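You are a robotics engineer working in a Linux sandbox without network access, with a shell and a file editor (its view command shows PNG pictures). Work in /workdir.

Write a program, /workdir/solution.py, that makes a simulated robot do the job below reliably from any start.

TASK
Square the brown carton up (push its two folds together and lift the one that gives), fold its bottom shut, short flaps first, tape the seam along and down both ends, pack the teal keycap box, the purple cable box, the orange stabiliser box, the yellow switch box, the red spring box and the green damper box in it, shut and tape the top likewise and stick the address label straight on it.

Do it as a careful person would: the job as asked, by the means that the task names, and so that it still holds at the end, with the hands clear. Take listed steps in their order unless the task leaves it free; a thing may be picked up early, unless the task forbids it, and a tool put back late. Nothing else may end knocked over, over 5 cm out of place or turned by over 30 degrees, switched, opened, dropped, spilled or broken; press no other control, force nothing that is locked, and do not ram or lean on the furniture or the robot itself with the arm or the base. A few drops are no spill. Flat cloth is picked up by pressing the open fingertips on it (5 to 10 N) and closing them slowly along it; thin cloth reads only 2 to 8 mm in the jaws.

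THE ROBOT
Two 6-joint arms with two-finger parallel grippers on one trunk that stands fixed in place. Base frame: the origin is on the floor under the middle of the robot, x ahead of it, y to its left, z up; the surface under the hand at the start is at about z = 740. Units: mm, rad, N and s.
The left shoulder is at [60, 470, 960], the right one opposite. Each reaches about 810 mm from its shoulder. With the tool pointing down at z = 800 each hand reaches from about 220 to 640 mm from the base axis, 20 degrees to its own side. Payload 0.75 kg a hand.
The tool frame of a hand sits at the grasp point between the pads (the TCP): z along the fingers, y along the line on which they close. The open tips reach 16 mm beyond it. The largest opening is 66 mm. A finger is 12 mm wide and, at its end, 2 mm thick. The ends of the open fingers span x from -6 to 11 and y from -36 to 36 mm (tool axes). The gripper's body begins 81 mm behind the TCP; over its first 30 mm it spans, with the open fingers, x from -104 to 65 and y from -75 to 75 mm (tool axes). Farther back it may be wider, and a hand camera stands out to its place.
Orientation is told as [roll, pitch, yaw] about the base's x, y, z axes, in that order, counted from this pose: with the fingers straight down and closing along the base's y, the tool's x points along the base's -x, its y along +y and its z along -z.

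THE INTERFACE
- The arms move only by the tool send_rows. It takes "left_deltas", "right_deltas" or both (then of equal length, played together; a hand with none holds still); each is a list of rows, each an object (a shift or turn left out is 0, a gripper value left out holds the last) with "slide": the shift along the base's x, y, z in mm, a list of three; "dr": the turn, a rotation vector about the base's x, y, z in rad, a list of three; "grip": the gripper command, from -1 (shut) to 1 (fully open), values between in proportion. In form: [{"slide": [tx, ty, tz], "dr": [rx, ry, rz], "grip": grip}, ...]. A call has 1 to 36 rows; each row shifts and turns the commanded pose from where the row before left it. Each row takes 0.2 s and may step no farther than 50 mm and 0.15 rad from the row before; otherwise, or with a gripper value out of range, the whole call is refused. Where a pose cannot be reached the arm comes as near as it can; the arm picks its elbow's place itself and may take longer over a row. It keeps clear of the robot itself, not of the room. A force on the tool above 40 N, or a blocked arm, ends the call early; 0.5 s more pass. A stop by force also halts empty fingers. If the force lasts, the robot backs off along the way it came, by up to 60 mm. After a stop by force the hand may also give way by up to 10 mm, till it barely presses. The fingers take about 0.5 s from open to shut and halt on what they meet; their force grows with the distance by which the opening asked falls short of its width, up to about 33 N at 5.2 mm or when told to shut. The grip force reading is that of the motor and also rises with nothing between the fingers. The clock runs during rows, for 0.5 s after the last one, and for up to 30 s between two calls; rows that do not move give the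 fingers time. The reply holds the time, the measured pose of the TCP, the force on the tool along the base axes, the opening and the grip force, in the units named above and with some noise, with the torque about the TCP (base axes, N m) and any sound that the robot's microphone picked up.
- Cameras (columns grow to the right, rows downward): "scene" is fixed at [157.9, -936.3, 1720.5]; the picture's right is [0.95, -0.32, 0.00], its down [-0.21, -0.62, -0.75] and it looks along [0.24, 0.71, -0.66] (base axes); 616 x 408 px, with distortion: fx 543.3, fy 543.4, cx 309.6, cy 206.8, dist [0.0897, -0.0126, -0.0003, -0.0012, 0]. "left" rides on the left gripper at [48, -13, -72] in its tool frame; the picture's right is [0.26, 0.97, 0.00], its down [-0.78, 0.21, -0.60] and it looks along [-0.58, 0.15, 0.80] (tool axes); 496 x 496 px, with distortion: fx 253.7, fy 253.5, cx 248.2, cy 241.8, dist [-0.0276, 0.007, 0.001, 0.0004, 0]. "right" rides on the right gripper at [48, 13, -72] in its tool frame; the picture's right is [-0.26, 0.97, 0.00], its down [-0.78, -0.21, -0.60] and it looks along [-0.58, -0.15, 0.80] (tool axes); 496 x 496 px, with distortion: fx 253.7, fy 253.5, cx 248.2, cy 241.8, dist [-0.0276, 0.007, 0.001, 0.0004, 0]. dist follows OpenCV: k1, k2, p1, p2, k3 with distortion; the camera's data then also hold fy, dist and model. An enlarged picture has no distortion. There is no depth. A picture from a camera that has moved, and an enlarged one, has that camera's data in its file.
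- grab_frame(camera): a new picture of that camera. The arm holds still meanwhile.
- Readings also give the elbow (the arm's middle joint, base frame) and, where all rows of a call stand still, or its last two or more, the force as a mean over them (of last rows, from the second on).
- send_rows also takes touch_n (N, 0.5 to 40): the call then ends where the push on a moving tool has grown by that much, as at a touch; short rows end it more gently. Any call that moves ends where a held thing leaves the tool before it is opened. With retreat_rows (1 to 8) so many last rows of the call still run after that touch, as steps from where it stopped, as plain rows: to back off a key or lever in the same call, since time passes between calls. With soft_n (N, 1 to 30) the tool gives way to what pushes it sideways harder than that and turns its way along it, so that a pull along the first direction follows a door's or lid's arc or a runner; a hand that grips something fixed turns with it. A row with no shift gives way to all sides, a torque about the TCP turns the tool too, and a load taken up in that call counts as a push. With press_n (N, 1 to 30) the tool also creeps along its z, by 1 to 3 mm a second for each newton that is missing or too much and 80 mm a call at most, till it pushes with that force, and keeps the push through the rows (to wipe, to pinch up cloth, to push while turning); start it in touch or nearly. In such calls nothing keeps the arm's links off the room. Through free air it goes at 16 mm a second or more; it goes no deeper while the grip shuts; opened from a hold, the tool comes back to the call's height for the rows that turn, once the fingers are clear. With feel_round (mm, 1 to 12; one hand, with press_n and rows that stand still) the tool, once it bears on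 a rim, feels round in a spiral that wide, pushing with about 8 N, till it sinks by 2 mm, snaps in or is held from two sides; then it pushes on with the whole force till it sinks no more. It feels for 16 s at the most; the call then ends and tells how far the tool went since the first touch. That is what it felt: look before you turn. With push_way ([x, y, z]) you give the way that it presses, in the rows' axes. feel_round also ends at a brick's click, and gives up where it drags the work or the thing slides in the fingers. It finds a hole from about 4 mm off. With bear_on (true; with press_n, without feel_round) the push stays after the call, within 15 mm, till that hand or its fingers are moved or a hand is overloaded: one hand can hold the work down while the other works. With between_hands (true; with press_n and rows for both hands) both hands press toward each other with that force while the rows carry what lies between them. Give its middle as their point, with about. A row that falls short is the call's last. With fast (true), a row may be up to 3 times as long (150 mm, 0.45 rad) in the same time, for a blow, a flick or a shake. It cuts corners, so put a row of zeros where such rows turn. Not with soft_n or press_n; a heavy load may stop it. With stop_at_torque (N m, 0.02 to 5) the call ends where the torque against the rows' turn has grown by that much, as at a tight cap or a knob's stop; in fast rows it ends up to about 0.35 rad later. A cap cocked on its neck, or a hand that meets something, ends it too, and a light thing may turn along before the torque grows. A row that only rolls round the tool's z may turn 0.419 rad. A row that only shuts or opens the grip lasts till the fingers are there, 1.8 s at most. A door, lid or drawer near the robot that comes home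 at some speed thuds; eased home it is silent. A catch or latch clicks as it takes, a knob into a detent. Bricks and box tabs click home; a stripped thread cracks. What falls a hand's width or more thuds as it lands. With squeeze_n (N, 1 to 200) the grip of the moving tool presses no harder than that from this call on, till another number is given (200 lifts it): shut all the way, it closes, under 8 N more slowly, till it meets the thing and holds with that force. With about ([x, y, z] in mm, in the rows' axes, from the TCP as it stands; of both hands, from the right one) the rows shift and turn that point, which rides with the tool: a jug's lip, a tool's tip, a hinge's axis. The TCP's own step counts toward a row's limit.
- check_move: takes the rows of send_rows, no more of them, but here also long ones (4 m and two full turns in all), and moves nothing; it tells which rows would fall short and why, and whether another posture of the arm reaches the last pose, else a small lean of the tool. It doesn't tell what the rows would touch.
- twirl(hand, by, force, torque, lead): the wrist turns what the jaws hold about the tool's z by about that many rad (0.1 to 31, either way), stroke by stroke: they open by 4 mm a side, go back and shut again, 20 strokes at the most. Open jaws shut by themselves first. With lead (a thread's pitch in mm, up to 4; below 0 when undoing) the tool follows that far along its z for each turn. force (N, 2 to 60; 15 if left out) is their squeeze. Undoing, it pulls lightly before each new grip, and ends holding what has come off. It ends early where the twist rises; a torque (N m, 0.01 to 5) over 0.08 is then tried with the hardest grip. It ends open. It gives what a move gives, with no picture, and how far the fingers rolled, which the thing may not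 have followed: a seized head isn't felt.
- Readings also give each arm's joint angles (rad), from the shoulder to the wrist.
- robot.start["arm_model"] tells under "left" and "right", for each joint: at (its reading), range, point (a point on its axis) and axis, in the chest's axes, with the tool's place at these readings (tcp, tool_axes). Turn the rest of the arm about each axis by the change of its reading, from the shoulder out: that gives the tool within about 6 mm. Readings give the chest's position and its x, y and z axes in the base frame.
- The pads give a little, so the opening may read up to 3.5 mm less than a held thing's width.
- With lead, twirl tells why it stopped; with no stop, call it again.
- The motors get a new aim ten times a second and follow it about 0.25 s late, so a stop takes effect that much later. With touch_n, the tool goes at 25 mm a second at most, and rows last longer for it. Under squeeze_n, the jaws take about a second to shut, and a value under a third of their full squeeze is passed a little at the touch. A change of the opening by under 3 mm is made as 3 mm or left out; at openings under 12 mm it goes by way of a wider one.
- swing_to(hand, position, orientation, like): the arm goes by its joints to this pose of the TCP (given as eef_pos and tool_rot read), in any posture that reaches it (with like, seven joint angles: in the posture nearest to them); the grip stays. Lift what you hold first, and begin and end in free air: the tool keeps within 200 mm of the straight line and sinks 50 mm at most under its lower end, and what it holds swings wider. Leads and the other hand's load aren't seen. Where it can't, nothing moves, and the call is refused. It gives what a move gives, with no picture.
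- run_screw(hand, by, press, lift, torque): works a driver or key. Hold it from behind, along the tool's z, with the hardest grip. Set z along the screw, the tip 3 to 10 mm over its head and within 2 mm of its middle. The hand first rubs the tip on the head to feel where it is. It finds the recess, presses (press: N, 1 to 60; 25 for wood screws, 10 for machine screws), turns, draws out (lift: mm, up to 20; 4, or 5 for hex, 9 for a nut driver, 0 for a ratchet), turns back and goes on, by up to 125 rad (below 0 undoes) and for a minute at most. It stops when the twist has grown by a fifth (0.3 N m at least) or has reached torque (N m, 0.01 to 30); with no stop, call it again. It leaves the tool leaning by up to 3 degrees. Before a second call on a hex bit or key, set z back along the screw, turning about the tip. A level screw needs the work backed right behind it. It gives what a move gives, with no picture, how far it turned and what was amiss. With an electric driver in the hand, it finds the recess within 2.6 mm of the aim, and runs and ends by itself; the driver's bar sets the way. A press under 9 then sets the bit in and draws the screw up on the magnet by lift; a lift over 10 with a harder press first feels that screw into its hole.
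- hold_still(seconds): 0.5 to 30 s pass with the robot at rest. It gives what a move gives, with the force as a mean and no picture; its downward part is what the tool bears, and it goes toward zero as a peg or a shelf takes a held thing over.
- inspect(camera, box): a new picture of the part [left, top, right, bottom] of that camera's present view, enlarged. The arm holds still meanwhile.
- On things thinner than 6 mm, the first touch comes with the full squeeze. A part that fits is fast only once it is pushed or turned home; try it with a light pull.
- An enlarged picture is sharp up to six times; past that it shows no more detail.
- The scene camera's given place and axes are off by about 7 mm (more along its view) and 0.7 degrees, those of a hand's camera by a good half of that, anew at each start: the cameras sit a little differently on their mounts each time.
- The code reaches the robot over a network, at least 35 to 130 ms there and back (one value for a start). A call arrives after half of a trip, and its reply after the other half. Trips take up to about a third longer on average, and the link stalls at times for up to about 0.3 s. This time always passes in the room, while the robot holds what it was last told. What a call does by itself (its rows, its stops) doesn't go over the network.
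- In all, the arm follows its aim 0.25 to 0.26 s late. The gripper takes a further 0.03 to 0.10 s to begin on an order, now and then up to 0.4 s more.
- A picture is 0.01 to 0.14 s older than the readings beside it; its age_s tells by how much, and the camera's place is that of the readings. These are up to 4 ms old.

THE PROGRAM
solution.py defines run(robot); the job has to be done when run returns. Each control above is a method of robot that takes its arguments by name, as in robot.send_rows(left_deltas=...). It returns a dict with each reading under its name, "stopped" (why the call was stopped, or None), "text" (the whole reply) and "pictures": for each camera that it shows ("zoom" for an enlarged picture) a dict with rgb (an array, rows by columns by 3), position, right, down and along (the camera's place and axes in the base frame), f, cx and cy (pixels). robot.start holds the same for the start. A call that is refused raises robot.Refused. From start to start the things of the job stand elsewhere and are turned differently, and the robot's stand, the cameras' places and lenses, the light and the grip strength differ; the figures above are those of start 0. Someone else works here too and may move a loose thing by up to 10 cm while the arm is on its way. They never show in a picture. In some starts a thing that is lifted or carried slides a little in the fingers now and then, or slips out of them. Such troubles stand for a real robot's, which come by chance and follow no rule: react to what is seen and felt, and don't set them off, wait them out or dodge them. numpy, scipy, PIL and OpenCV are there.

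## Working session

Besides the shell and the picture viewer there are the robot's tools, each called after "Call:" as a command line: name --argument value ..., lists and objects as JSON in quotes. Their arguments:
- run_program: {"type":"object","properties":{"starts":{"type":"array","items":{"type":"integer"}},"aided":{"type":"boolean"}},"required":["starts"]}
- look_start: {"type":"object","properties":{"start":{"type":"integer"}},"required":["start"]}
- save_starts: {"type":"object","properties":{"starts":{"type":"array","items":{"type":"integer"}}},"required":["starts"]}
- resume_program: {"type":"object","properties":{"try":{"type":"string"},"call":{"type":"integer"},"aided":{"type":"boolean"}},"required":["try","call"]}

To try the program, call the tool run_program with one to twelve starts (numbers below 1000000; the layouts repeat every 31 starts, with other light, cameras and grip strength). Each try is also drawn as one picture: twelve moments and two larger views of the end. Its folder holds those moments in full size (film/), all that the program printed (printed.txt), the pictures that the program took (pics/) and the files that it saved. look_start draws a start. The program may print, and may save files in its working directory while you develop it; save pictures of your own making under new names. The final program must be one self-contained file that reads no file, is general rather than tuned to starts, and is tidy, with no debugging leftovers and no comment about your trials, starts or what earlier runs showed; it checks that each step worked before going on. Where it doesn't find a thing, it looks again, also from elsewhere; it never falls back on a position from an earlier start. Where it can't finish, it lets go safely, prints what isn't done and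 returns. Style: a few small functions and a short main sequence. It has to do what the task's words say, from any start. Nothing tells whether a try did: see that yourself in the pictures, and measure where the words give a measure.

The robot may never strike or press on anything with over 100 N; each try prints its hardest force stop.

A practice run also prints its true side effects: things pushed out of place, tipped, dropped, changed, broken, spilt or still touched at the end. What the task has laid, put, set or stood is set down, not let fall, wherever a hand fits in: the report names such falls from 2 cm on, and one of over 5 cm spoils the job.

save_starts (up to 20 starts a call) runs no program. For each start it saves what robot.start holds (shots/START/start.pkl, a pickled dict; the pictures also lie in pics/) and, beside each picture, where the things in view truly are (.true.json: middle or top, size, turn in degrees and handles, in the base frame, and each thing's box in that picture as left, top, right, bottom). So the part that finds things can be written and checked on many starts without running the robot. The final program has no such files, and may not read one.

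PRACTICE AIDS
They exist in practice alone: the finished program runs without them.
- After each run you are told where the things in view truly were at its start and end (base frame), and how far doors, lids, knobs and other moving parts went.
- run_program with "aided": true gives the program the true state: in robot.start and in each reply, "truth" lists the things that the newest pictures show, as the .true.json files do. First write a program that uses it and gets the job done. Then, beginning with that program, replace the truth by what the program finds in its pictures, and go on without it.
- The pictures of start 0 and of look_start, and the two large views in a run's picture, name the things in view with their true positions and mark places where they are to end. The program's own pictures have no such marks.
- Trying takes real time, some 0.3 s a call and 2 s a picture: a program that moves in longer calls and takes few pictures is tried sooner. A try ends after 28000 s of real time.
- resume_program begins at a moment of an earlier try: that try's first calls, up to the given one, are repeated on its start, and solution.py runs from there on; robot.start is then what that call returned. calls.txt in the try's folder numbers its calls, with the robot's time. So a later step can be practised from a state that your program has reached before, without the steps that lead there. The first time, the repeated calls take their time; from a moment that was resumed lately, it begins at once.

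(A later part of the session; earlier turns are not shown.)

Call:
run_program --starts '[310,337,338,340,315]'

```text
start 310: the program ran to its end; ended at 1002 s after 388 calls; force stops 0; side effects: none; picture: runs/107_start310/film.png
truly, at the start (base frame, mm): brown carton middle [476.0, 90.0, 742.0], turned -90.0 degrees; teal keycap box middle [350.0, 297.0, 758.0], turned -171.0 degrees; brown carton inside top [434.0, 90.0, 823.0], turned -90.0 degrees; purple cable box middle [675.0, 276.0, 758.0], turned -111.0 degrees; orange stabiliser box middle [565.0, 276.0, 758.0], turned -35.0 degrees; yellow switch box middle [327.0, 436.0, 758.0], turned 49.0 degrees; red spring box middle [566.0, 486.0, 758.0], turned 163.0 degrees; green damper box middle [657.0, 169.0, 758.0], turned -115.0 degrees; address label middle [561.0, -400.0, 815.0], turned -90.0 degrees; brown carton back bottom flap middle [387.0, -70.0, 751.0], turned to 0.0 degrees (shut 90.0, open 0.0); brown carton front bottom flap middle [387.0, 90.0, 742.0], turned to 0.0 degrees (shut 90.0, open 0.0); brown carton right bottom flap middle [391.0, -105.0, 745.0], turned to -0.0 degrees (shut 90.0, open 0.0); brown carton left bottom flap middle [391.0, 125.0, 748.0], turned to 0.0 degrees (shut 90.0, open 0.0); brown carton back wall middle [476.0, -70.0, 751.0], turned to 178.0 degrees (shut 90.0, open 0.0); brown carton right wall middle [476.0, -105.0, 745.0], turned to 2.0 degrees (shut 90.0, open 0.0); brown carton left wall middle [476.0, 125.0, 748.0], turned to 2.0 degrees (shut 90.0, open 0.0)
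truly, at the end (base frame, mm): brown carton middle [334.0, -52.0, 790.0], turned 155.0 degrees; address label middle [373.0, -22.0, 840.0], turned -115.0 degrees
truly, parts that move: brown carton back bottom flap turns from 90 (shut) to 0 (open) degrees: 0 at the start, -2 to 90.3 on the way, 90 at the end; brown carton front bottom flap turns from 90 (shut) to 0 (open) degrees: 0 at the start, 0 to 90.3 on the way, 90 at the end; brown carton right bottom flap turns from 90 (shut) to 0 (open) degrees: -0 at the start, -0 to 148.1 on the way, 89.7 at the end; brown carton left bottom flap turns from 90 (shut) to 0 (open) degrees: 0 at the start, 0 to 148.6 on the way, 89.7 at the end; brown carton back wall turns from 90 (shut) to 0 (open) degrees: 178 at the start, 45 to 178 on the way, 92.4 at the end; brown carton right wall turns from 90 (shut) to 0 (open) degrees: 2 at the start, 2 to 135 on the way, 87.6 at the end; brown carton left wall turns from 90 (shut) to 0 (open) degrees: 2 at the start, 2 to 97.6 on the way, 87.6 at the end; brown carton left top flap turns from 90 (shut) to 0 (open) degrees: 0 at the start, 0 to 99.9 on the way, 89.9 at the end
The carton is packed, taped and labelled.

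start 337: the program ran to its end; ended at 685 s after 283 calls; force stops 0; side effects: none; picture: runs/107_start337/film.png
truly, at the start (base frame, mm): brown carton middle [467.0, 133.0, 742.0], turned -82.0 degrees; teal keycap box middle [456.0, 323.0, 758.0], turned -104.0 degrees; brown carton inside top [425.0, 127.0, 823.0], turned -82.0 degrees; purple cable box middle [501.0, 482.0, 758.0], turned -109.0 degrees; orange stabiliser box middle [617.0, 473.0, 758.0], turned 70.0 degrees; yellow switch box middle [407.0, 524.0, 758.0], turned 102.0 degrees; red spring box middle [666.0, 342.0, 758.0], turned 72.0 degrees; green damper box middle [576.0, 333.0, 758.0], turned -73.0 degrees; address label middle [672.0, -391.0, 815.0], turned -74.0 degrees; brown carton back bottom flap middle [401.0, -38.0, 751.0], turned to 0.0 degrees (shut 90.0, open 0.0); brown carton front bottom flap middle [379.0, 121.0, 742.0], turned to 0.0 degrees (shut 90.0, open 0.0); brown carton left bottom flap middle [378.0, 156.0, 748.0], turned to 0.0 degrees (shut 90.0, open 0.0); brown carton right bottom flap middle [410.0, -72.0, 745.0], turned to -0.0 degrees (shut 90.0, open 0.0); brown carton back wall middle [489.0, -25.0, 751.0], turned to 178.0 degrees (shut 90.0, open 0.0); brown carton left wall middle [462.0, 168.0, 748.0], turned to 2.0 degrees (shut 90.0, open 0.0); brown carton right wall middle [494.0, -60.0, 745.0], turned to 2.0 degrees (shut 90.0, open 0.0)
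truly, at the end (base frame, mm): brown carton middle [344.0, -48.0, 790.0], turned 162.0 degrees; teal keycap box middle [439.0, 46.0, 765.0], turned 156.0 degrees; brown carton inside top [369.0, 30.0, 748.0], turned 162.0 degrees; purple cable box middle [425.0, -14.0, 765.0], turned 162.0 degrees; orange stabiliser box middle [355.0, 40.0, 762.0], turned 75.0 degrees; yellow switch box middle [436.0, 41.0, 801.0], turned -18.0 degrees; red spring box middle [687.0, 324.0, 758.0], turned 85.0 degrees; green damper box middle [576.0, 333.0, 758.0], turned -73.0 degrees; address label middle [672.0, -391.0, 815.0], turned -74.0 degrees; brown carton back top flap middle [398.0, 142.0, 861.0], turned to -54.9 degrees (shut 90.0, open 0.0); brown carton right top flap middle [255.0, 66.0, 875.0], turned to 0.2 degrees (shut 90.0, open 0.0); brown carton left top flap middle [478.0, -4.0, 875.0], turned to -0.7 degrees (shut 90.0, open 0.0); brown carton back wall middle [388.0, 110.0, 790.0], turned to 92.4 degrees (shut 90.0, open 0.0); brown carton front top flap middle [334.0, -81.0, 860.0], turned to -57.4 degrees (shut 90.0, open 0.0); brown carton right wall middle [255.0, 66.0, 790.0], turned to 87.6 degrees (shut 90.0, open 0.0); brown carton left wall middle [478.0, -4.0, 790.0], turned to 87.6 degrees (shut 90.0, open 0.0)
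truly, parts that move: brown carton back bottom flap turns from 90 (shut) to 0 (open) degrees: 0 at the start, -1.9 to 90.3 on the way, 90.1 at the end; brown carton front bottom flap turns from 90 (shut) to 0 (open) degrees: 0 at the start, 0 to 90.3 on the way, 90.2 at the end; brown carton left bottom flap turns from 90 (shut) to 0 (open) degrees: 0 at the start, 0 to 148.4 on the way, 89.9 at the end; brown carton right bottom flap turns from 90 (shut) to 0 (open) degrees: -0 at the start, -0 to 149.5 on the way, 89.9 at the end; brown carton back wall turns from 90 (shut) to 0 (open) degrees: 178 at the start, 45 to 178 on the way, 92.4 at the end; brown carton left wall turns from 90 (shut) to 0 (open) degrees: 2 at the start, 2 to 97 on the way, 87.6 at the end; brown carton right wall turns from 90 (shut) to 0 (open) degrees: 2 at the start, 2 to 135 on the way, 87.6 at the end; brown carton left top flap turns from 90 (shut) to 0 (open) degrees: 0 at the start, -0.7 to 0.3 on the way, -0.7 at the end
Mishap: stopped in row 9 (left hand): the held thing left the tool
Mishap: the left hand finds no place to look from
Mishap: the left hand finds no place to look from
Mishap: the left hand finds no place to look from
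Mishap: the left hand finds no place to look from
Mishap: the left hand finds no place to look from
Mishap: the left hand finds no place to look from
Not done: pack the red box, pack the green box, shut the top, tape the top, put the tape gun back, stick the label on, smooth it down

start 338: the program ran to its end; ended at 1028 s after 408 calls; force stops 0; side effects: none; picture: runs/107_start338/film.png
truly, at the start (base frame, mm): brown carton middle [422.0, 147.0, 742.0], turned -102.0 degrees; teal keycap box middle [319.0, 394.0, 758.0], turned -175.0 degrees; brown carton inside top [381.0, 156.0, 823.0], turned -102.0 degrees; purple cable box middle [436.0, 352.0, 758.0], turned -91.0 degrees; orange stabiliser box middle [649.0, 189.0, 758.0], turned 138.0 degrees; yellow switch box middle [561.0, 507.0, 758.0], turned -149.0 degrees; red spring box middle [418.0, 459.0, 758.0], turned -49.0 degrees; green damper box middle [596.0, 412.0, 758.0], turned -159.0 degrees; address label middle [450.0, -389.0, 815.0], turned -72.0 degrees; brown carton back bottom flap middle [301.0, 10.0, 751.0], turned to 0.0 degrees (shut 90.0, open 0.0); brown carton back wall middle [387.0, -9.0, 751.0], turned to 178.0 degrees (shut 90.0, open 0.0); brown carton front bottom flap middle [335.0, 166.0, 742.0], turned to 0.0 degrees (shut 90.0, open 0.0); brown carton back top flap middle [474.0, -28.0, 751.0], turned to 0.0 degrees (shut 90.0, open 0.0); brown carton left bottom flap middle [346.0, 200.0, 748.0], turned to 0.0 degrees (shut 90.0, open 0.0); brown carton left wall middle [429.0, 181.0, 748.0], turned to 2.0 degrees (shut 90.0, open 0.0); brown carton front top flap middle [509.0, 128.0, 742.0], turned to 0.0 degrees (shut 90.0, open 0.0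)
truly, at the end (base frame, mm): brown carton middle [342.0, -61.0, 790.0], turned 162.0 degrees; address label middle [374.0, -19.0, 840.0], turned -107.0 degrees; label feeder middle [474.0, -381.0, 777.0], turned -72.0 degrees
truly, parts that move: brown carton back bottom flap turns from 90 (shut) to 0 (open) degrees: 0 at the start, -1.1 to 90.3 on the way, 90 at the end; brown carton back wall turns from 90 (shut) to 0 (open) degrees: 178 at the start, 45 to 178 on the way, 89.8 at the end; brown carton front bottom flap turns from 90 (shut) to 0 (open) degrees: 0 at the start, 0 to 90.3 on the way, 90 at the end; brown carton back top flap turns from 90 (shut) to 0 (open) degrees: 0 at the start, -99.9 to 90.3 on the way, 90.1 at the end; brown carton left bottom flap turns from 90 (shut) to 0 (open) degrees: 0 at the start, 0 to 149 on the way, 89.7 at the end; brown carton left wall turns from 90 (shut) to 0 (open) degrees: 2 at the start, 2 to 98.2 on the way, 90.2 at the end; brown carton front top flap turns from 90 (shut) to 0 (open) degrees: 0 at the start, -101.6 to 90.3 on the way, 90.2 at the end; brown carton left top flap turns from 90 (shut) to 0 (open) degrees: 0 at the start, 0 to 99.9 on the way, 89.9 at the end
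Mishap: the teal thing is gone
The carton is packed, taped and labelled.

start 340: the program ran to its end; ended at 671 s after 267 calls; force stops 0; side effects: none; picture: runs/107_start340/film.png
truly, at the start (base frame, mm): brown carton middle [456.0, 85.0, 742.0], turned -86.0 degrees; teal keycap box middle [375.0, 269.0, 758.0], turned -9.0 degrees; brown carton inside top [414.0, 82.0, 823.0], turned -86.0 degrees; purple cable box middle [651.0, 231.0, 758.0], turned 115.0 degrees; orange stabiliser box middle [547.0, 261.0, 758.0], turned -1.0 degrees; yellow switch box middle [697.0, 404.0, 758.0], turned -2.0 degrees; red spring box middle [541.0, 370.0, 758.0], turned -39.0 degrees; green damper box middle [444.0, 361.0, 758.0], turned 109.0 degrees; address label middle [622.0, -411.0, 815.0], turned -101.0 degrees; brown carton back bottom flap middle [377.0, -80.0, 751.0], turned to 0.0 degrees (shut 90.0, open 0.0); brown carton left bottom flap middle [369.0, 115.0, 748.0], turned to 0.0 degrees (shut 90.0, open 0.0); brown carton right bottom flap middle [383.0, -115.0, 745.0], turned to -0.0 degrees (shut 90.0, open 0.0); brown carton left wall middle [454.0, 120.0, 748.0], turned to 2.0 degrees (shut 90.0, open 0.0); brown carton front bottom flap middle [367.0, 79.0, 742.0], turned to 0.0 degrees (shut 90.0, open 0.0); brown carton back wall middle [466.0, -75.0, 751.0], turned to 178.0 degrees (shut 90.0, open 0.0); brown carton left top flap middle [539.0, 125.0, 748.0], turned to 0.0 degrees (shut 90.0, open 0.0)
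truly, at the end (base frame, mm): brown carton middle [334.0, -60.0, 790.0], turned 159.0 degrees; teal keycap box middle [432.0, 19.0, 765.0], turned 159.0 degrees; brown carton inside top [363.0, 16.0, 748.0], turned 159.0 degrees; purple cable box middle [355.0, 441.0, 775.0], turned 44.0 degrees; orange stabiliser box middle [587.0, 477.0, 758.0], turned -91.0 degrees; yellow switch box middle [697.0, 404.0, 758.0], turned -2.0 degrees; red spring box middle [541.0, 370.0, 758.0], turned -39.0 degrees; green damper box middle [423.0, 490.0, 758.0], turned 91.0 degrees; address label middle [622.0, -411.0, 815.0], turned -101.0 degrees; brown carton back top flap middle [399.0, 126.0, 861.0], turned to -55.4 degrees (shut 90.0, open 0.0); brown carton right top flap middle [251.0, 60.0, 875.0], turned to -0.0 degrees (shut 90.0, open 0.0); brown carton left top flap middle [469.0, -24.0, 875.0], turned to 0.0 degrees (shut 90.0, open 0.0); brown carton front top flap middle [322.0, -91.0, 862.0], turned to -54.0 degrees (shut 90.0, open 0.0); brown carton back wall middle [387.0, 95.0, 790.0], turned to 92.4 degrees (shut 90.0, open 0.0); brown carton right wall middle [251.0, 60.0, 790.0], turned to 87.6 degrees (shut 90.0, open 0.0); brown carton left wall middle [469.0, -24.0, 790.0], turned to 87.6 degrees (shut 90.0, open 0.0)
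truly, parts that move: brown carton back bottom flap turns from 90 (shut) to 0 (open) degrees: 0 at the start, -2 to 90.3 on the way, 90.1 at the end; brown carton left bottom flap turns from 90 (shut) to 0 (open) degrees: 0 at the start, 0 to 149.4 on the way, 89.9 at the end; brown carton right bottom flap turns from 90 (shut) to 0 (open) degrees: -0 at the start, -0 to 149.2 on the way, 89.9 at the end; brown carton left wall turns from 90 (shut) to 0 (open) degrees: 2 at the start, 2 to 97.4 on the way, 87.6 at the end; brown carton front bottom flap turns from 90 (shut) to 0 (open) degrees: 0 at the start, 0 to 90.3 on the way, 90.2 at the end; brown carton back wall turns from 90 (shut) to 0 (open) degrees: 178 at the start, 45 to 178 on the way, 92.4 at the end; brown carton left top flap turns from 90 (shut) to 0 (open) degrees: 0 at the start, 0 to 0 on the way, 0 at the end; brown carton right wall turns from 90 (shut) to 0 (open) degrees: 2 at the start, 2 to 135 on the way, 87.6 at the end
Mishap: the purple thing is gone
Mishap: the left hand finds no place to look from
Mishap: the left hand finds no place to look from
Mishap: the left hand finds no place to look from
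Mishap: the left hand finds no place to look from
Mishap: the left hand finds no place to look from
Mishap: the left hand finds no place to look from
Not done: pack the purple box, pack the orange box, pack the yellow box, pack the red box, pack the green box, shut the top, tape the top, put the tape gun back, stick the label on, smooth it down

start 315: the program ran to its end; ended at 1019 s after 406 calls; force stops 0; side effects: none; picture: runs/107_start315/film.png
truly, at the start (base frame, mm): brown carton middle [351.0, 134.0, 742.0], turned -90.0 degrees; teal keycap box middle [361.0, 358.0, 758.0], turned 1.0 degrees; brown carton inside top [309.0, 134.0, 823.0], turned -90.0 degrees; purple cable box middle [460.0, 324.0, 758.0], turned -112.0 degrees; orange stabiliser box middle [566.0, 410.0, 758.0], turned 97.0 degrees; yellow switch box middle [692.0, 445.0, 758.0], turned 4.0 degrees; red spring box middle [462.0, 434.0, 758.0], turned 151.0 degrees; green damper box middle [331.0, 439.0, 758.0], turned 68.0 degrees; address label middle [524.0, -386.0, 815.0], turned -90.0 degrees; brown carton back bottom flap middle [260.0, -25.0, 751.0], turned to 0.0 degrees (shut 90.0, open 0.0); brown carton back wall middle [349.0, -26.0, 751.0], turned to 178.0 degrees (shut 90.0, open 0.0); brown carton front bottom flap middle [262.0, 135.0, 742.0], turned to 0.0 degrees (shut 90.0, open 0.0); brown carton left bottom flap middle [266.0, 170.0, 748.0], turned to 0.0 degrees (shut 90.0, open 0.0); brown carton left wall middle [351.0, 169.0, 748.0], turned to 2.0 degrees (shut 90.0, open 0.0); brown carton back top flap middle [438.0, -27.0, 751.0], turned to 0.0 degrees (shut 90.0, open 0.0); brown carton front top flap middle [439.0,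 133.0, 742.0], turned to 0.0 degrees (shut 90.0, open 0.0)
truly, at the end (base frame, mm): brown carton middle [345.0, -52.0, 790.0], turned 156.0 degrees; address label middle [387.0, -24.0, 840.0], turned -115.0 degrees; label feeder middle [550.0, -386.0, 777.0], turned -90.0 degrees
truly, parts that move: brown carton back bottom flap turns from 90 (shut) to 0 (open) degrees: 0 at the start, -2.3 to 90.3 on the way, 90 at the end; brown carton back wall turns from 90 (shut) to 0 (open) degrees: 178 at the start, 45 to 178 on the way, 92.4 at the end; brown carton front bottom flap turns from 90 (shut) to 0 (open) degrees: 0 at the start, 0 to 90.3 on the way, 90 at the end; brown carton left bottom flap turns from 90 (shut) to 0 (open) degrees: 0 at the start, 0 to 148.8 on the way, 89.7 at the end; brown carton left wall turns from 90 (shut) to 0 (open) degrees: 2 at the start, 2 to 96.4 on the way, 87.6 at the end; brown carton back top flap turns from 90 (shut) to 0 (open) degrees: 0 at the start, -97.2 to 90.3 on the way, 90.1 at the end; brown carton front top flap turns from 90 (shut) to 0 (open) degrees: 0 at the start, -99 to 90.3 on the way, 90.2 at the end; brown carton left top flap turns from 90 (shut) to 0 (open) degrees: 0 at the start, 0 to 99.9 on the way, 89.9 at the end
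Mishap: the teal thing has been moved
The carton is packed, taped and labelled.
```

```bash
cd /workdir && ls && ls runs 2>/dev/null | tail -20; ls -d 107* tries/107* 2>/dev/null
```

```text
__pycache__
build.py
core.py
dev.py
dev_solution.py
dry.py
dv.py
harness.py
kin.py
mm.py
old
pics
runs
see.py
shots
solution.py
src
start0
tmp
tools.py
101_start10
101_start13
101_start14
101_start7
101_start9
102_start9
103_start9
104_start326
104_start327
104_start329
105_start9
106_start21
106_start22
106_start23
106_start24
107_start310
107_start315
107_start337
107_start338
107_start340
```

```bash
cd /workdir && cat src/e_job.py
```

```text
from d_ways import *


# ---------------------------------------------------------------- the job

LOOKOUTS = np.radians([[33, 12, 75, 21, 104, 90], [31, 6, 81, 48, 75, 61], [51, -2, 89, 3, 67, 118], [68, 1, 113, -19, 61, 71],
                       [22, 3, 76, -7, 96, -40], [-9, -21, 104, 0, 98, -29], [-23, -36, 137, 70, 75, 21]])
SEARCH = [(480, 330), (480, -330), (450, 60), (450, -60), (330, 420), (620, 380), (400, -480)]
REST = np.radians([10, -30, 105, 0, 75, 0])
PACKING = level(364, 26, TABLE + 50, -21)          # where the open carton is within reach for packing and for taping


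def require(condition, complaint):
    if not condition:
        raise Failed(complaint)


class Watcher(Rig):
    """The robot and what it knows of the things before it. A thing that is not among the obstacles is held or lost."""

    def __init__(self, robot):
        super().__init__(robot)
        self.at, self.table, self.carton, self.outcomes = {}, None, None, []
        self.lifted, self.home = {}, None          # the grasps of things not yet set down; where the tape gun belongs

    def view(self, arm):
        return View(self.robot.grab_frame(camera=arm.side)["pictures"][arm.side], arm)

    def look(self, arm, point, distance=390, steeper=0):
        poses = [T for T in looks(arm, point, distance, steeper)
                 if any(abs(q[4]) > 0.5 and self.clearance(arm, q) > 30 for q in arm.postures(T))]
        require(poses, f"the {arm.side} hand finds no place to look from")
        self.travel(arm, *[[T] for T in poses], grip=None if arm.holds else 1)
        return self.view(arm)

    def rest(self, arm):
        self.travel(arm, [arm.true(REST)])

    def note(self, name, pose):
        self.at[name], self.obstacles[name] = pose, placed(pose, bulk(name))
        if name == "gun" and name not in self.lifted and (self.home is None or not alike(pose, self.home, 32, 16)):
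            self.home = pose
        return pose

    def survey(self):
        """Look the table over from many sides, which also shows how the arms err, and find every thing."""
        views = []
        for q in LOOKOUTS:
            self.play({arm: arm.sweep(q) for arm in self.arms}, free=True)
            views += [self.view(arm) for arm in self.arms]
        require(calibrate(self.arms, views) > 200, "the pictures share too little to tell where the hands are")
        for arm in self.arms:
            arm.white = np.median([view.white / view.white[1] for view in views if view.arm is arm], axis=0)
        for view in views:
            view.balance()
        self.table = table_top(views)
        too_high = np.median([self.search(name, views)[2, 3] - THINGS[name][2] - TABLE for name in BOXES])
        for arm in self.arms:
            arm.base = shifted(arm.base, -too_high * UP)
        for view in views:
            view.place()
        for name in THINGS:
            self.search(name, views)
        flat, _ = self.at.pop("flat carton"), self.obstacles.pop("flat carton")
        cartons = [Carton(None).moved(flat @ level(0, 0, 0, yaw) @ frame(p=(-80, 0, 75))) for yaw in (0, 180)]
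        self.adopt(max((carton.match(views) for carton in cartons), key=lambda found: found[0])[1])

    def search(self, name, views=()):
        """Find a thing anywhere on the table, looking from more and more places."""
        views, anywhere = list(views), np.maximum.accumulate(self.table) & (PLAN[..., 0] < 770)
        places = ([self.at[name][:2, 3]] if name in self.at else []) + SEARCH
        while True:
            pose = locate(name, views, anywhere, last=self.at.get(name)) if views else None
            if pose is not None:
                return self.note(name, pose)
            require(places, f"found no {name} thing")
            x, y = places.pop(0)
            views.append(self.look(self.arms[int(y < 0)], vec(x, y, TABLE), 380))
            tipped = locate_tipped_gun(views[-1], anywhere) if name == "gun" and name in self.lifted else None
            if tipped is not None:
                self.lay_gun_flat(tipped)
                views = [self.look(self.right, tipped[:3, 3], 380)]

    def search_carton(self, name):
        """Whether a lost box has fallen into the open carton."""
        middle = self.carton.pose()[:3, 3]
        for distance, steeper in ((300, 28), (245, 20)):
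            pose = locate(name, [self.look(self.left, middle, distance, steeper)], around(middle, 105), TABLE + vec(7, 43, 79))
            if pose is not None and self.carton.contains(pose):
                self.note(name, pose)
                return True
        return False

    def lay_gun_flat(self, pose):
        """Right the tape gun after a fall has left it on its edge."""
        ways = [righting(pose, self.home, dip, roll) for dip in (60, 80) for roll in (0, 180)]
        way = ways[self.travel(self.right, *ways, grip=0.42)]
        for poses, grip in ((way[1:2], -1), (way[2:5], 1)):
            self.go(self.right, *poses, step=10)
            self.grip(self.right, grip)
        self.go(self.right, *way[5:], free=True)

    def recheck(self, arm, name):
        """Look at a thing from where the hand is, and make sure that it has not been moved."""
        before, _ = self.at[name], self.obstacles.pop(name)
        pose = locate(name, [self.view(arm)], around(before[:3, 3], 130), [before[2, 3] - THINGS[name][2]], before)
        require(pose is not None, f"the {name} thing is gone")
        self.note(name, pose)
        require(alike(pose, before, 18, 11.5), f"the {name} thing has been moved")

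    def adopt(self, carton):
        self.carton, self.outcomes, self.obstacles["carton"] = carton, [], [carton.bulk()]

    def see_carton(self, *arms):
        """Look at the carton, and tell from the pictures whether it is as before or one of the outcomes of the last move."""
        options = self.outcomes + [self.carton]
        self.obstacles["carton"] = [options[0].bulk()]
        for distance, enough in ((390, 0.62), (470, 0.58), (330, 0.5)):
            views = [self.look(arm, options[0].bulk()[0][:3, 3], distance) for arm in arms or self.arms]
            found = [carton.match(views) for carton in options]
            if max(share for share, _ in found) < enough:
                found += [carton.moved(seek(carton.blocks(), "card", views, 120, 35) @ carton.pose()).match(views) for carton in options]
            share, carton = max(found, key=lambda option: option[0])
            if share > enough:
                self.adopt(carton)
                return carton
        raise Failed("the carton is not as it should be")

    def hold(self, arm, name, hold):
        arm.carry(name, hold, corners(bulk(name)), *LOADS[name])

    def seat(self, arm):
        """Measure how the held thing sits in the hand."""
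        view, name = self.view(arm), arm.holds
        tool = view.pose @ inverse(arm.eye @ arm.mount)
        x, _, length = fit(lambda x: placed(tool @ nudge(x) @ inverse(arm.hold), THINGS[name][1]), "cool" if name == "gun" else name,
                           [view], np.zeros(6), [0.02, 0.1, 0.02, 8, 2, 8], (30, 20, 10, 5, 3))
        if length > 35:
            self.hold(arm, name, arm.hold @ inverse(nudge(x)))

    def perform(self, ways, step=12, free=False):
        """Bring the shut hands to their ways and move them along these together."""
        for arm, way in ways.items():
            self.travel(arm, way, grip=-1)
        self.together(ways, step, free)

    def wait(self, seconds):
        self.robot.hold_still(seconds=seconds)


class Mover(Watcher):
    """Takes things and puts them down."""

    def approach(self, arm, name, holds, far, near, opening):
        """Bring the open hand to a thing in the best of these grasps, looking on the way, and give that grasp."""
        ways = [[clear_of(name, T, far), T, shifted(T, (far + 15) * UP)] for T in self.at[name] @ np.array(holds)]
        hold = holds[self.travel(arm, *ways, grip=1)]
        for _ in range(2):
            self.recheck(arm, name)
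            self.settle(arm, clear_of(name, self.at[name] @ hold, near))
        self.go(arm, self.at[name] @ hold, step=10, grip=opening)
        return hold

    def take(self, arm, name, holds, seated=None):
        """Pick a box or the tape gun up. seated: the grasp that results, if the thing rights itself in the fingers."""
        far, near, opening, squeeze, least, most = (100, 50, 0.3, 200, 17, 27) if name == "gun" else (60, 36, 1, 20, 30, 62)
        if self.carton.contains(self.at[name]):
            far, opening = 150, 0.75
        hold = self.approach(arm, name, holds, far, near, opening)
        del self.obstacles[name]
        if not least < self.grip(arm, -1, squeeze) < most:
            self.grip(arm, 1)
            raise Failed(f"the fingers missed the {name} thing")
        self.lifted[name] = hold if seated is None else seated
        self.hold(arm, name, self.lifted[name])
        self.go(arm, shifted(self.at[name] @ hold, (far + 15) * UP), step=12, free=True)
        require(arm.gap > least, f"the {name} thing slipped")

    def put(self, arm, *ways):
        """Carry the held thing along the best of these ways of its own and set it down at the end."""
        name, way = arm.holds, ways[self.travel(arm, *[[pose @ arm.hold for pose in way] for way in ways])]
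        require(arm.gap > 17, f"the {name} thing slipped")
        self.seat(arm)
        if name == "gun":          # if its head has sunk in the fingers, the table lifts it again
            self.hold(arm, name, frame(self.lifted[name][:3, :3], arm.hold[:3, 3]))
        tools = [pose @ arm.hold for pose in way]
        self.go(arm, *tools[1:-1], free=True)
        self.go(arm, (tools[-1], -(2 + 0.7 * arm.weight) * UP), step=7)
        require(not self.carton.contains(way[-1]) or (arm.true() - tools[-1])[2, 3] < 14, f"the {name} box does not go into its place")
        arm.carry()
        self.grip(arm, 0.2 if name == "gun" else 0.6)
        self.note(name, way[-1])
        del self.lifted[name]
        self.go(arm, clear_of(name, tools[-1], 55), *tools[-3::-1], free=True)

    def put_back(self, arm):
        """Set the held thing down where it was. The tape gun may go a little aside, so that the hand has room."""
        if arm.holds == "gun":
            spots = [self.home @ level(0, aside, 0, yaw) for aside, yaw in ((0, 0), (0, -10), (0, 10), (18, -12))]
            spots = [spot for spot in spots if self.can_hold(arm, "gun", spot @ GUN_GRASP)] or spots[-1:]
        else:
            spots = either_way(self.at[arm.holds])
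        self.put(arm, *map(lowering, spots))

    def take_gun(self):
        """Pick the tape gun up. If the hand has no room for that, first take it from higher up and set it aside."""
        right, pose = self.right, self.at["gun"]
        steep = [H for H in STEEP_GRASPS if self.can_hold(right, "gun", pose @ H)]
        if steep and not self.can_hold(right, "gun", pose @ GUN_GRASP):
            self.take(right, "gun", steep)
            self.put_back(right)
        self.take(right, "gun", [GUN_GRASP])

    def let_go(self):
        """Draw the hands clear of whatever they touch, and put back a box or the gun that they hold."""
        for arm in (self.right, self.left):          # the left hand may be holding the carton against the tape's pull
            if arm.holds in LOADS and arm.gap < 17:
                arm.carry()
            if not arm.holds and 0.8 < arm.gap < 40:
                self.grip(arm, arm.gap / 33 - 0.4)
            arm.anchor()
            if self.clearance(arm, arm.q) < 25:
                T = shifted(backed(arm.true(), 45), 5 * UP)
                with suppress(Failed):
                    self.go(arm, T, shifted(T, 70 * UP), free=True)
        for arm in self.arms:
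            if arm.holds in LOADS:
                self.rest(self.arms[arm is self.left])
                self.put_back(arm)

    def can_hold(self, arm, name, T, more=()):
        """Whether the open hand can be at T, with nothing but the named thing near it."""
        return (max(arm.stretch(T), arm.stretch(backed(T, 60))) < 590 and bool(arm.postures(T))
                and distance(self.things(name) + list(more), apply(T, HULL)).min() > 2)

    def grasps(self, arm, name, box, leans=LEANS, off=0, more=()):
        """The leans in which the arm can take a box, the most upright first, each with the tool's poses on the box."""
        for lean in leans:
            holds = [H for H in box_grasps(*lean, off) if self.can_hold(arm, name, box @ H, more)]
            if holds:
                yield lean, holds

    def carry(self, arm, name, spots):
        """Move a box to the first of the spots that its hand can reach."""
        options = list(self.grasps(arm, name, self.at[name]))
        for spot in spots:
            for (pitch, _), holds in options:
                seated = box_grasps(pitch, 0)[0]
                ways = [way for way in map(lowering, either_way(spot)) if self.can_hold(arm, name, way[-1] @ seated) and arm.stretch(way[0] @ seated) < 610]
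                if ways:
                    self.take(arm, name, holds, seated)
                    return self.put(arm, *ways)
        raise Failed(f"there is no room within reach for the {name} box")

    def free_spots(self, name, room, standing, leans):
        """Places on the table, outside the room that the work needs, from which the left hand can take a box."""
        half, found = THINGS[name][1][0][1], []
        gaps = distance(self.things(name) + room, cells(TABLE + 10).reshape(-1, 3)).reshape(self.table.shape)
        for yaw in (90, 0, 45, 135):
            needed = footprint([(HERE, half), (HERE, vec(12, 36, 1))], yaw) < 8
            fits = cv2.erode(((gaps > 0) & self.table).astype(np.uint8), needed.astype(np.uint8), borderValue=0)[::2, ::2]
            found += [(x - 2 * y + 15 * (yaw != 90), level(x, y, TABLE + half[2], yaw)) for x, y in PLAN[::2, ::2][fits > 0] if x > 285 and y > 0]
        for _, spot in sorted(found, key=lambda option: option[0]):
            if any(self.grasps(self.left, name, spot, leans, SLOTS[name][4], standing)):
                yield spot


class Job(Mover):
    """The steps of the task. Each can be begun again after a mishap."""

    def recover(self):
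        """Get the hands clear and find out anew where things are."""
        self.let_go()
        if self.carton is not None:
            self.see_carton()
            for name in set(self.at) - set(self.obstacles):
                if not (name in BOXES and self.carton.under and self.search_carton(name)):
                    self.search(name)

    def plan_work(self):
        """Choose where the carton is to lie and stand, clear of the tape gun."""
        edge = apply(self.at["gun"], ROLL[:3, 3])[1] + 54
        fold = max(edge + 50, -250)
        self.flat, self.slide = level(400, fold + 195, TABLE + 8, -90), max(65, fold + 215)
        self.standing = level(385, max(15, edge + 138), TABLE + 129, -90)
        self.taping = level(385 - 0.6 * max(0, edge + 147), max(-20, edge + 127), TABLE + 129, -22)
< truncated lines 287-336 >
...at_fold(F, 55, -30, lift=60), free=True)

    def bend_over(self):
        """Raise the half open carton and bend it on so far that it springs back to square."""
        left, right, skew = self.left, self.right, min(self.carton.skew, 80)
        F = level(*self.carton.place[:2], TABLE, self.carton.place[3])
        slide = max(0, self.slide - 80 + apply(inverse(F), self.flat[:3, 3])[0])
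        steps = [(max(a, skew), part * slide) for a, part in ((0, 0), (45, 0), (62, 0), (70, 0), (82, 0.3), (92, 1))]
        ways = {left: [at_fold(F, 55, -14, lift=45), at_fold(F, 55, -14, lift=4), *[at_fold(F, 60 - a / 5.5, x, 4, 4 + (a > 65)) for a, x in steps]],
                right: [cradling(F, skew, 65, 25, lift=50), cradling(F, skew, 65, 25),
                        *[cradling(F, a, np.interp(a, [70, 92], [65, 60]), x, 4) for a, x in steps]]}
        beyond = [cradling(F, skew, 58, slide, 2, down=down) for skew, down in ((97, 12), (110, 11), (125, 9), (135, 7))]
        self.outcomes = [self.carton.moved(F @ frame(p=(x, 0, 83)), skew=skew) for x, skew in ((slide + 15, 90), (slide, 55), (slide / 2, 50))]
        self.travel(left, ways[left], grip=-1)
        self.travel(right, ways[right] + beyond, grip=0.515)
        right.carry(point=TIP + [0, 25, 0])
        self.together(ways, 10)
        self.go(right, beyond[0], step=6)
        self.go(left, at_fold(F, 45, slide - 35, lift=30), at_fold(F, 60, slide - 200, lift=120), step=25, free=True)
        self.go(right, *beyond[1:], step=8)
        self.wait(5)
        self.go(right, *[cradling(F, skew, 58, slide, down=1) for skew in (125, 110, 95)], cradling(F, 85, 55, slide + 20, lift=45), free=True)
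        right.carry()

    def square_up(self):
        if self.carton.skew < 15:
            self.lay_ready()
            self.break_open()
            require(self.see_carton().skew > 15, "the fold did not lift")
        if abs(self.carton.skew - 90) > 8:
            self.bend_over()
            require(abs(self.see_carton().skew - 90) <= 8, "the carton does not stay square")

    def stand(self, arm, goal):
        """Take the carton by a long flap and carry it, just clear of the table, till it stands bottom up at goal."""
        carton, way = self.carton, []
        for t in np.linspace(0, 1, 9):
            tilt, T = carton.tilt * (1 - t), blend(level(*carton.place), goal, t)
            T[2, 3] = TABLE + 12 + 129 * np.cos(np.radians(tilt)) + 83 * np.sin(np.radians(tilt))
            way.append(pinching(arm, T @ frame(about([1, 0, 0], tilt))))
        T, self.outcomes = pinching(arm, carton.pose()), [carton.moved(goal, tilt=0)]
        self.travel(arm, [shifted(backed(T, 50), 12 * UP), T] + way, grip=0.4)
        self.settle(arm, shifted(backed(T, 42), 9 * UP))
        self.go(arm, backed(T, 22), T, step=12)
        require(0.8 < self.grip(arm, -1) < 7, "the fingers missed the flap")
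        self.go(arm, *way)
        self.go(arm, pinching(arm, goal), step=6)
        self.grip(arm, 0.2)
        self.settle(arm, backed(arm.true(), 70))
        require(self.see_carton().stands_at(goal, 25, 12) and self.carton.tilt == 0, "the carton does not stand at its place")

    def stand_up(self):
        if self.carton.tilt:
            self.stand(self.right, self.standing)

    def expect_folds(self, sides, angle):
        self.outcomes = [self.carton.folded(some, angle) for some in (sides, sides[:1], sides[1:])]

    def fold(self, ways, sides, angle):
        """Bend two flaps at once, hold them till the creases have set, and see that they spring back to about this angle."""
        self.expect_folds(sides, angle)
        self.perform({arm: way for arm, (way, _) in ways.items()})
        self.wait(5)
        self.together({arm: back for arm, (_, back) in ways.items()}, free=True)
        require(np.abs(self.see_carton().flaps[sides] - angle).max() < 22, "a flap is not folded")

    def fold_short_flaps(self):
        self.fold({arm: tucking(arm, self.carton.pose(), 90 * arm.sign) for arm in self.arms}, SHORT, 92)

    def fold_long_flaps(self):
        if self.carton.flaps[LEFT] < 20 and not self.carton.stands_at(self.taping, 15, 8):
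            self.rest(self.right)
            self.stand(self.left, self.taping)
        self.fold({arm: closing(arm, self.carton) for arm in self.arms}, LONG, 50)

    def roll(self, B, *places, push=(0, 0), step=7):
        """Take the roller through these places, pushing along the seam and upward with these forces."""
        right, self.sounds = self.right, ""
        poses = [(rolling(B, *place) @ right.hold, B[:3, [0, 2]] @ push) for place in places]
        try:
            self.go(right, *poses, step=step)
        except Failed:          # the tape ties the gun to the carton, so the best way out is on
            require(right.gap > 17, "the tape gun slipped")
            self.go(right, poses[-1], step=step / 2)

    def start_tape(self, B):
        """Stick the end of the tape on the far wall and draw it up to the edge."""
        for force in (9, 11, 13):
            self.roll(B, (156, 45, 15), (145, 15, 5), (138, -4, 5), step=10)
            self.roll(B, (128, -4, 5), (128, 40, 12), push=(-force, 0), step=4)
            if "rip" in self.sounds:
                return self.roll(B, (116, 68, 20), (98, 70, 20), step=5)
        raise Failed("the tape does not take")

    def end_tape(self, B):
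        """Draw the tape over the near edge and roll it down the wall."""
        self.roll(B, (-130, 60, 52), push=(0, -6))
        for force in (12, 14, 16):
            self.roll(B, (-135, 36, 54))
            self.roll(B, (-128, 36, 54), (-128, 12, 53), push=(force, -1), step=5)
            if "rip" in self.sounds:
                return
        raise Failed("the tape does not take on the near wall")

    def cut_tape(self, B):
        """Tip the gun till its blade meets the tape, which is kept taut."""
        for x, lean in ((-128, 46), (-130, 39), (-132, 32), (-135, 25), (-138, 18)):
            self.roll(B, (x, 10, lean), push=(11, -1))
            if "snap" in self.sounds:
                return self.roll(B, (-165, 20, min(lean, 36)), (-168, 90, 18), step=12)
        raise Failed("the tape was not cut")

    def tape(self):
        """Run the tape up the far end, along the seam and down the near end, and cut it."""
        left, right, place = self.left, self.right, PACKING if self.carton.under else self.taping
        self.adopt(self.carton.folded(LONG, 50))
        if not self.carton.stands_at(place, 22, 7.5):
            self.move_carton(place)
        self.take_gun()
        self.seat(right)
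        B = self.see_carton(left).pose()
        way, aside = straddling(B)
        self.travel(left, way + aside, grip=1)
        self.settle(left, way[0][0])
        self.go(left, *way[1:], step=8)
        self.obstacles["carton"] = [self.carton.folded(LONG, 90).bulk()]
        self.travel(right, [rolling(B, *place) @ right.hold for place in
                            ((160, 95, 30), (156, 45, 15), (138, -4, 5), (115, 65, 15), (0, 65, 15), (-115, 65, 45), (-130, 5, 55), (-130, 5, 30))])
        self.seat(right)
        self.start_tape(B)
        self.roll(B, (98, 63, 20), (-5, 63, 15), push=(0, -12))
        self.go(left, *aside, step=12)
        way, back = steadying(B)
        self.travel(left, way, grip=-1)
        self.go(left, *way[1:], step=10)
        self.roll(B, (-105, 63, 45), push=(0, -12))
        self.end_tape(B)
        self.cut_tape(B)
        self.go(left, *back, free=True)
        self.adopt(self.carton.folded(LONG, 90))
        B = self.see_carton(left).pose()
        require(shows_tape(self.view(left), B), "the tape does not lie along the seam")
        self.rest(left)

    def return_gun(self):
        if "gun" in self.lifted:
            if not self.right.holds:
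                self.take_gun()
            self.put_back(self.right)

    def move_carton(self, goal, over=False):
        """Carry the carton to goal between the open hands."""
        carton = self.carton
        ways = {arm: clamping(arm, carton.pose(), goal, over) for arm in self.arms}
        self.outcomes = [carton.moved(goal, skew=180 - carton.skew, flaps=np.zeros(4), under=90) if over else carton.moved(goal)]
        for arm, (way, back) in ways.items():
            self.travel(arm, way + back, grip=0.7)
        self.together({arm: way for arm, (way, _) in ways.items()}, 18)
        self.together({arm: back for arm, (_, back) in ways.items()}, 8, free=True)
        self.see_carton()

    def turn_over(self):
        if not self.carton.under:
            self.move_carton(PACKING, over=True)
        require(self.carton.under, "the carton is not turned over")
        if not self.carton.stands_at(PACKING, 15, 7):
            self.move_carton(PACKING)

    def spread_flaps(self):
        self.fold({arm: spreading(arm, self.carton.pose()) for arm in self.arms}, LONG, -57)

    def pack(self, name):
        left, (x, y, height, yaw, off), standing = self.left, SLOTS[name], self.obstacles["carton"]
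        inside = self.carton.contains(self.at[name])
        if inside:
            lies = inverse(self.carton.pose()) @ self.at[name]
            if abs(lies[2, 3] + 25 - height) < 12 and any(alike(lies, spot, 12, 12) for spot in either_way(level(x, y, 0, yaw))):
                return
            holds = [min(box_grasps(0, 0, off), key=lambda H: np.abs(apply(lies @ H, [-20, 0, 0])[0]))]
        else:
            if not any(self.grasps(left, name, self.at[name], LEANS[:1], off)):
                self.carry(left, name, self.free_spots(name, standing, standing, LEANS[:1]))
            _, holds = next(self.grasps(left, name, self.at[name], LEANS[:1], off), (None, None))
            require(holds, f"the {name} box is out of reach")
        self.take(left, name, holds, box_grasps(0, 0, off)[0])
        self.put(left, *stowing(left, (self.carton if inside else self.see_carton(self.right)).pose(), name))

    def shut_top(self):
        """Fold the short flaps, and hold the far one down till a long flap lies on it."""
        left, right, B = self.left, self.right, self.see_carton().pose()
        if self.carton.flaps[LEFT] > 20:
            return self.fold({arm: closing(arm, self.carton) for arm in self.arms}, LONG, 50)
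        way, back = tucking(left, B, 90)
        self.perform({left: way[:1] + way, right: holding_down(B)})
        self.wait(5)
        self.go(left, *back, free=True)
        self.adopt(self.carton.folded(SHORT, 92))
        self.expect_folds(LONG, 50)
        way, back = closing(left, self.carton)
        self.perform({left: way})
        T = holding_down(B)[-1][0]
        self.go(right, T, backed(T, 110), free=True)
        other, away = closing(right, self.carton)
        self.perform({right: other})
        self.wait(5)
        self.together({left: back, right: away}, free=True)
        require(self.see_carton().flaps[LONG].min() > 38, "a long flap is not folded")

    def take_label(self):
        """Pinch the end of the label that stands out from the feeder, and peel it off."""
        right = self.right
        self.approach(right, "label", [PEELING], 60, 42, 0.6)
        T, out = self.at["label"] @ PEELING, -self.at["label"][:3, 0]
        self.grip(right, -1)
        right.carry("label", LABEL_GRASP, [[50, y, -30] for y in (-38, 38)], 0, (-38, 0, 0), (-38, 0, 0))
        self.go(right, *[shifted(T, back * out + lift * UP) for back, lift in ((0, 15), (15, 45), (30, 120))], step=6, free=True)

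    def stick_label(self):
        """Lay the label on the top, free end first, and press it down."""
        left, right, B = self.left, self.right, self.carton.pose()
        if not right.holds:
            self.take_label()
        hover, press = laying(B, 42, 15), dabbing(B, 45, -38)
        self.travel(left, [backed(press[0][0], 130), *press], grip=1)
        self.travel(right, [laying(B, rise, lift) @ LABEL_GRASP for rise, lift in ((42, 40), (42, 15), (0, 0))])
        self.go(right, hover @ LABEL_GRASP, free=True)
        x, _, length = fit(lambda x: bent_label(hover @ level(*x[:4]), x[4]), "white", [self.view(left)], [0, 0, 0, 0, 12], [4, 4, 1.5, 6, 8])
        if length < 20:
            right.carry()
            raise Failed("the label is not in the hand")
        hold = inverse(level(*x[:4])) @ LABEL_GRASP
        self.go(right, *[laying(B, rise) @ hold for rise in (42, 32, 21, 10, 0)], step=6)
        self.grip(left, -1)
        self.go(left, *press[:3], step=8)
        self.grip(right, -0.65)
        right.carry()
        T = laying(B, 0) @ hold
        self.go(right, backed(T, 32), shifted(backed(T, 45), 70 * UP), step=8, free=True)
        self.rest(right)
        self.go(left, press[3])

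    def smooth_label(self):
        """Press the label down all over, and see that it lies straight."""
        left, B = self.left, self.carton.pose()
        self.perform({left: [step for x in (22, -16, 60) for y in (-38, -14, -62) for step in dabbing(B, x, y)]}, 10)
        self.settle(left, backed(left.true(), 80))
        middle = apply(B, [22, -38, 52])
        label = locate("label", [self.look(left, middle, 300)], around(middle, 40), [middle[2] - 75], level(*middle, self.carton.place[3]))
        require(label is not None and label[:3, 0] @ B[:3, 0] > 0.99, "the label does not lie straight on the carton")
        self.rest(left)


def attempt(job, step):
    """Do a step; after a mishap get clear, look again and begin it anew. Tells whether it is done."""
    for number in range(7):
        try:
            if number:
                job.recover()
            step()
            return True
        except (Failed, job.robot.Refused) as reason:
            print("Mishap:", reason)
    return False


def plan_of(job):
    return [("look round", job.survey), ("choose the places", job.plan_work), ("make room", job.clear_room),
            ("square the carton up", job.square_up), ("stand it on its top", job.stand_up),
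            ("fold the short flaps", job.fold_short_flaps), ("fold the long flaps", job.fold_long_flaps),
            ("tape the bottom", job.tape), ("put the tape gun back", job.return_gun),
            ("turn the carton over", job.turn_over), ("open it wide", job.spread_flaps),
            *[(f"pack the {name} box", lambda name=name: job.pack(name)) for name in BOXES],
            ("shut the top", job.shut_top), ("tape the top", job.tape), ("put the tape gun back", job.return_gun),
            ("stick the label on", job.stick_label), ("smooth it down", job.smooth_label)]


def run(robot):
    job = Job(robot)
    steps = plan_of(job)
    for number, (_, step) in enumerate(steps):
        if not attempt(job, step):
            with suppress(Failed, robot.Refused):
                job.let_go()
                job.grip(job.right, 1)
            print("Not done:", ", ".join(name for name, _ in steps[number:]))
            return
    print("The carton is packed, taped and labelled.")
```

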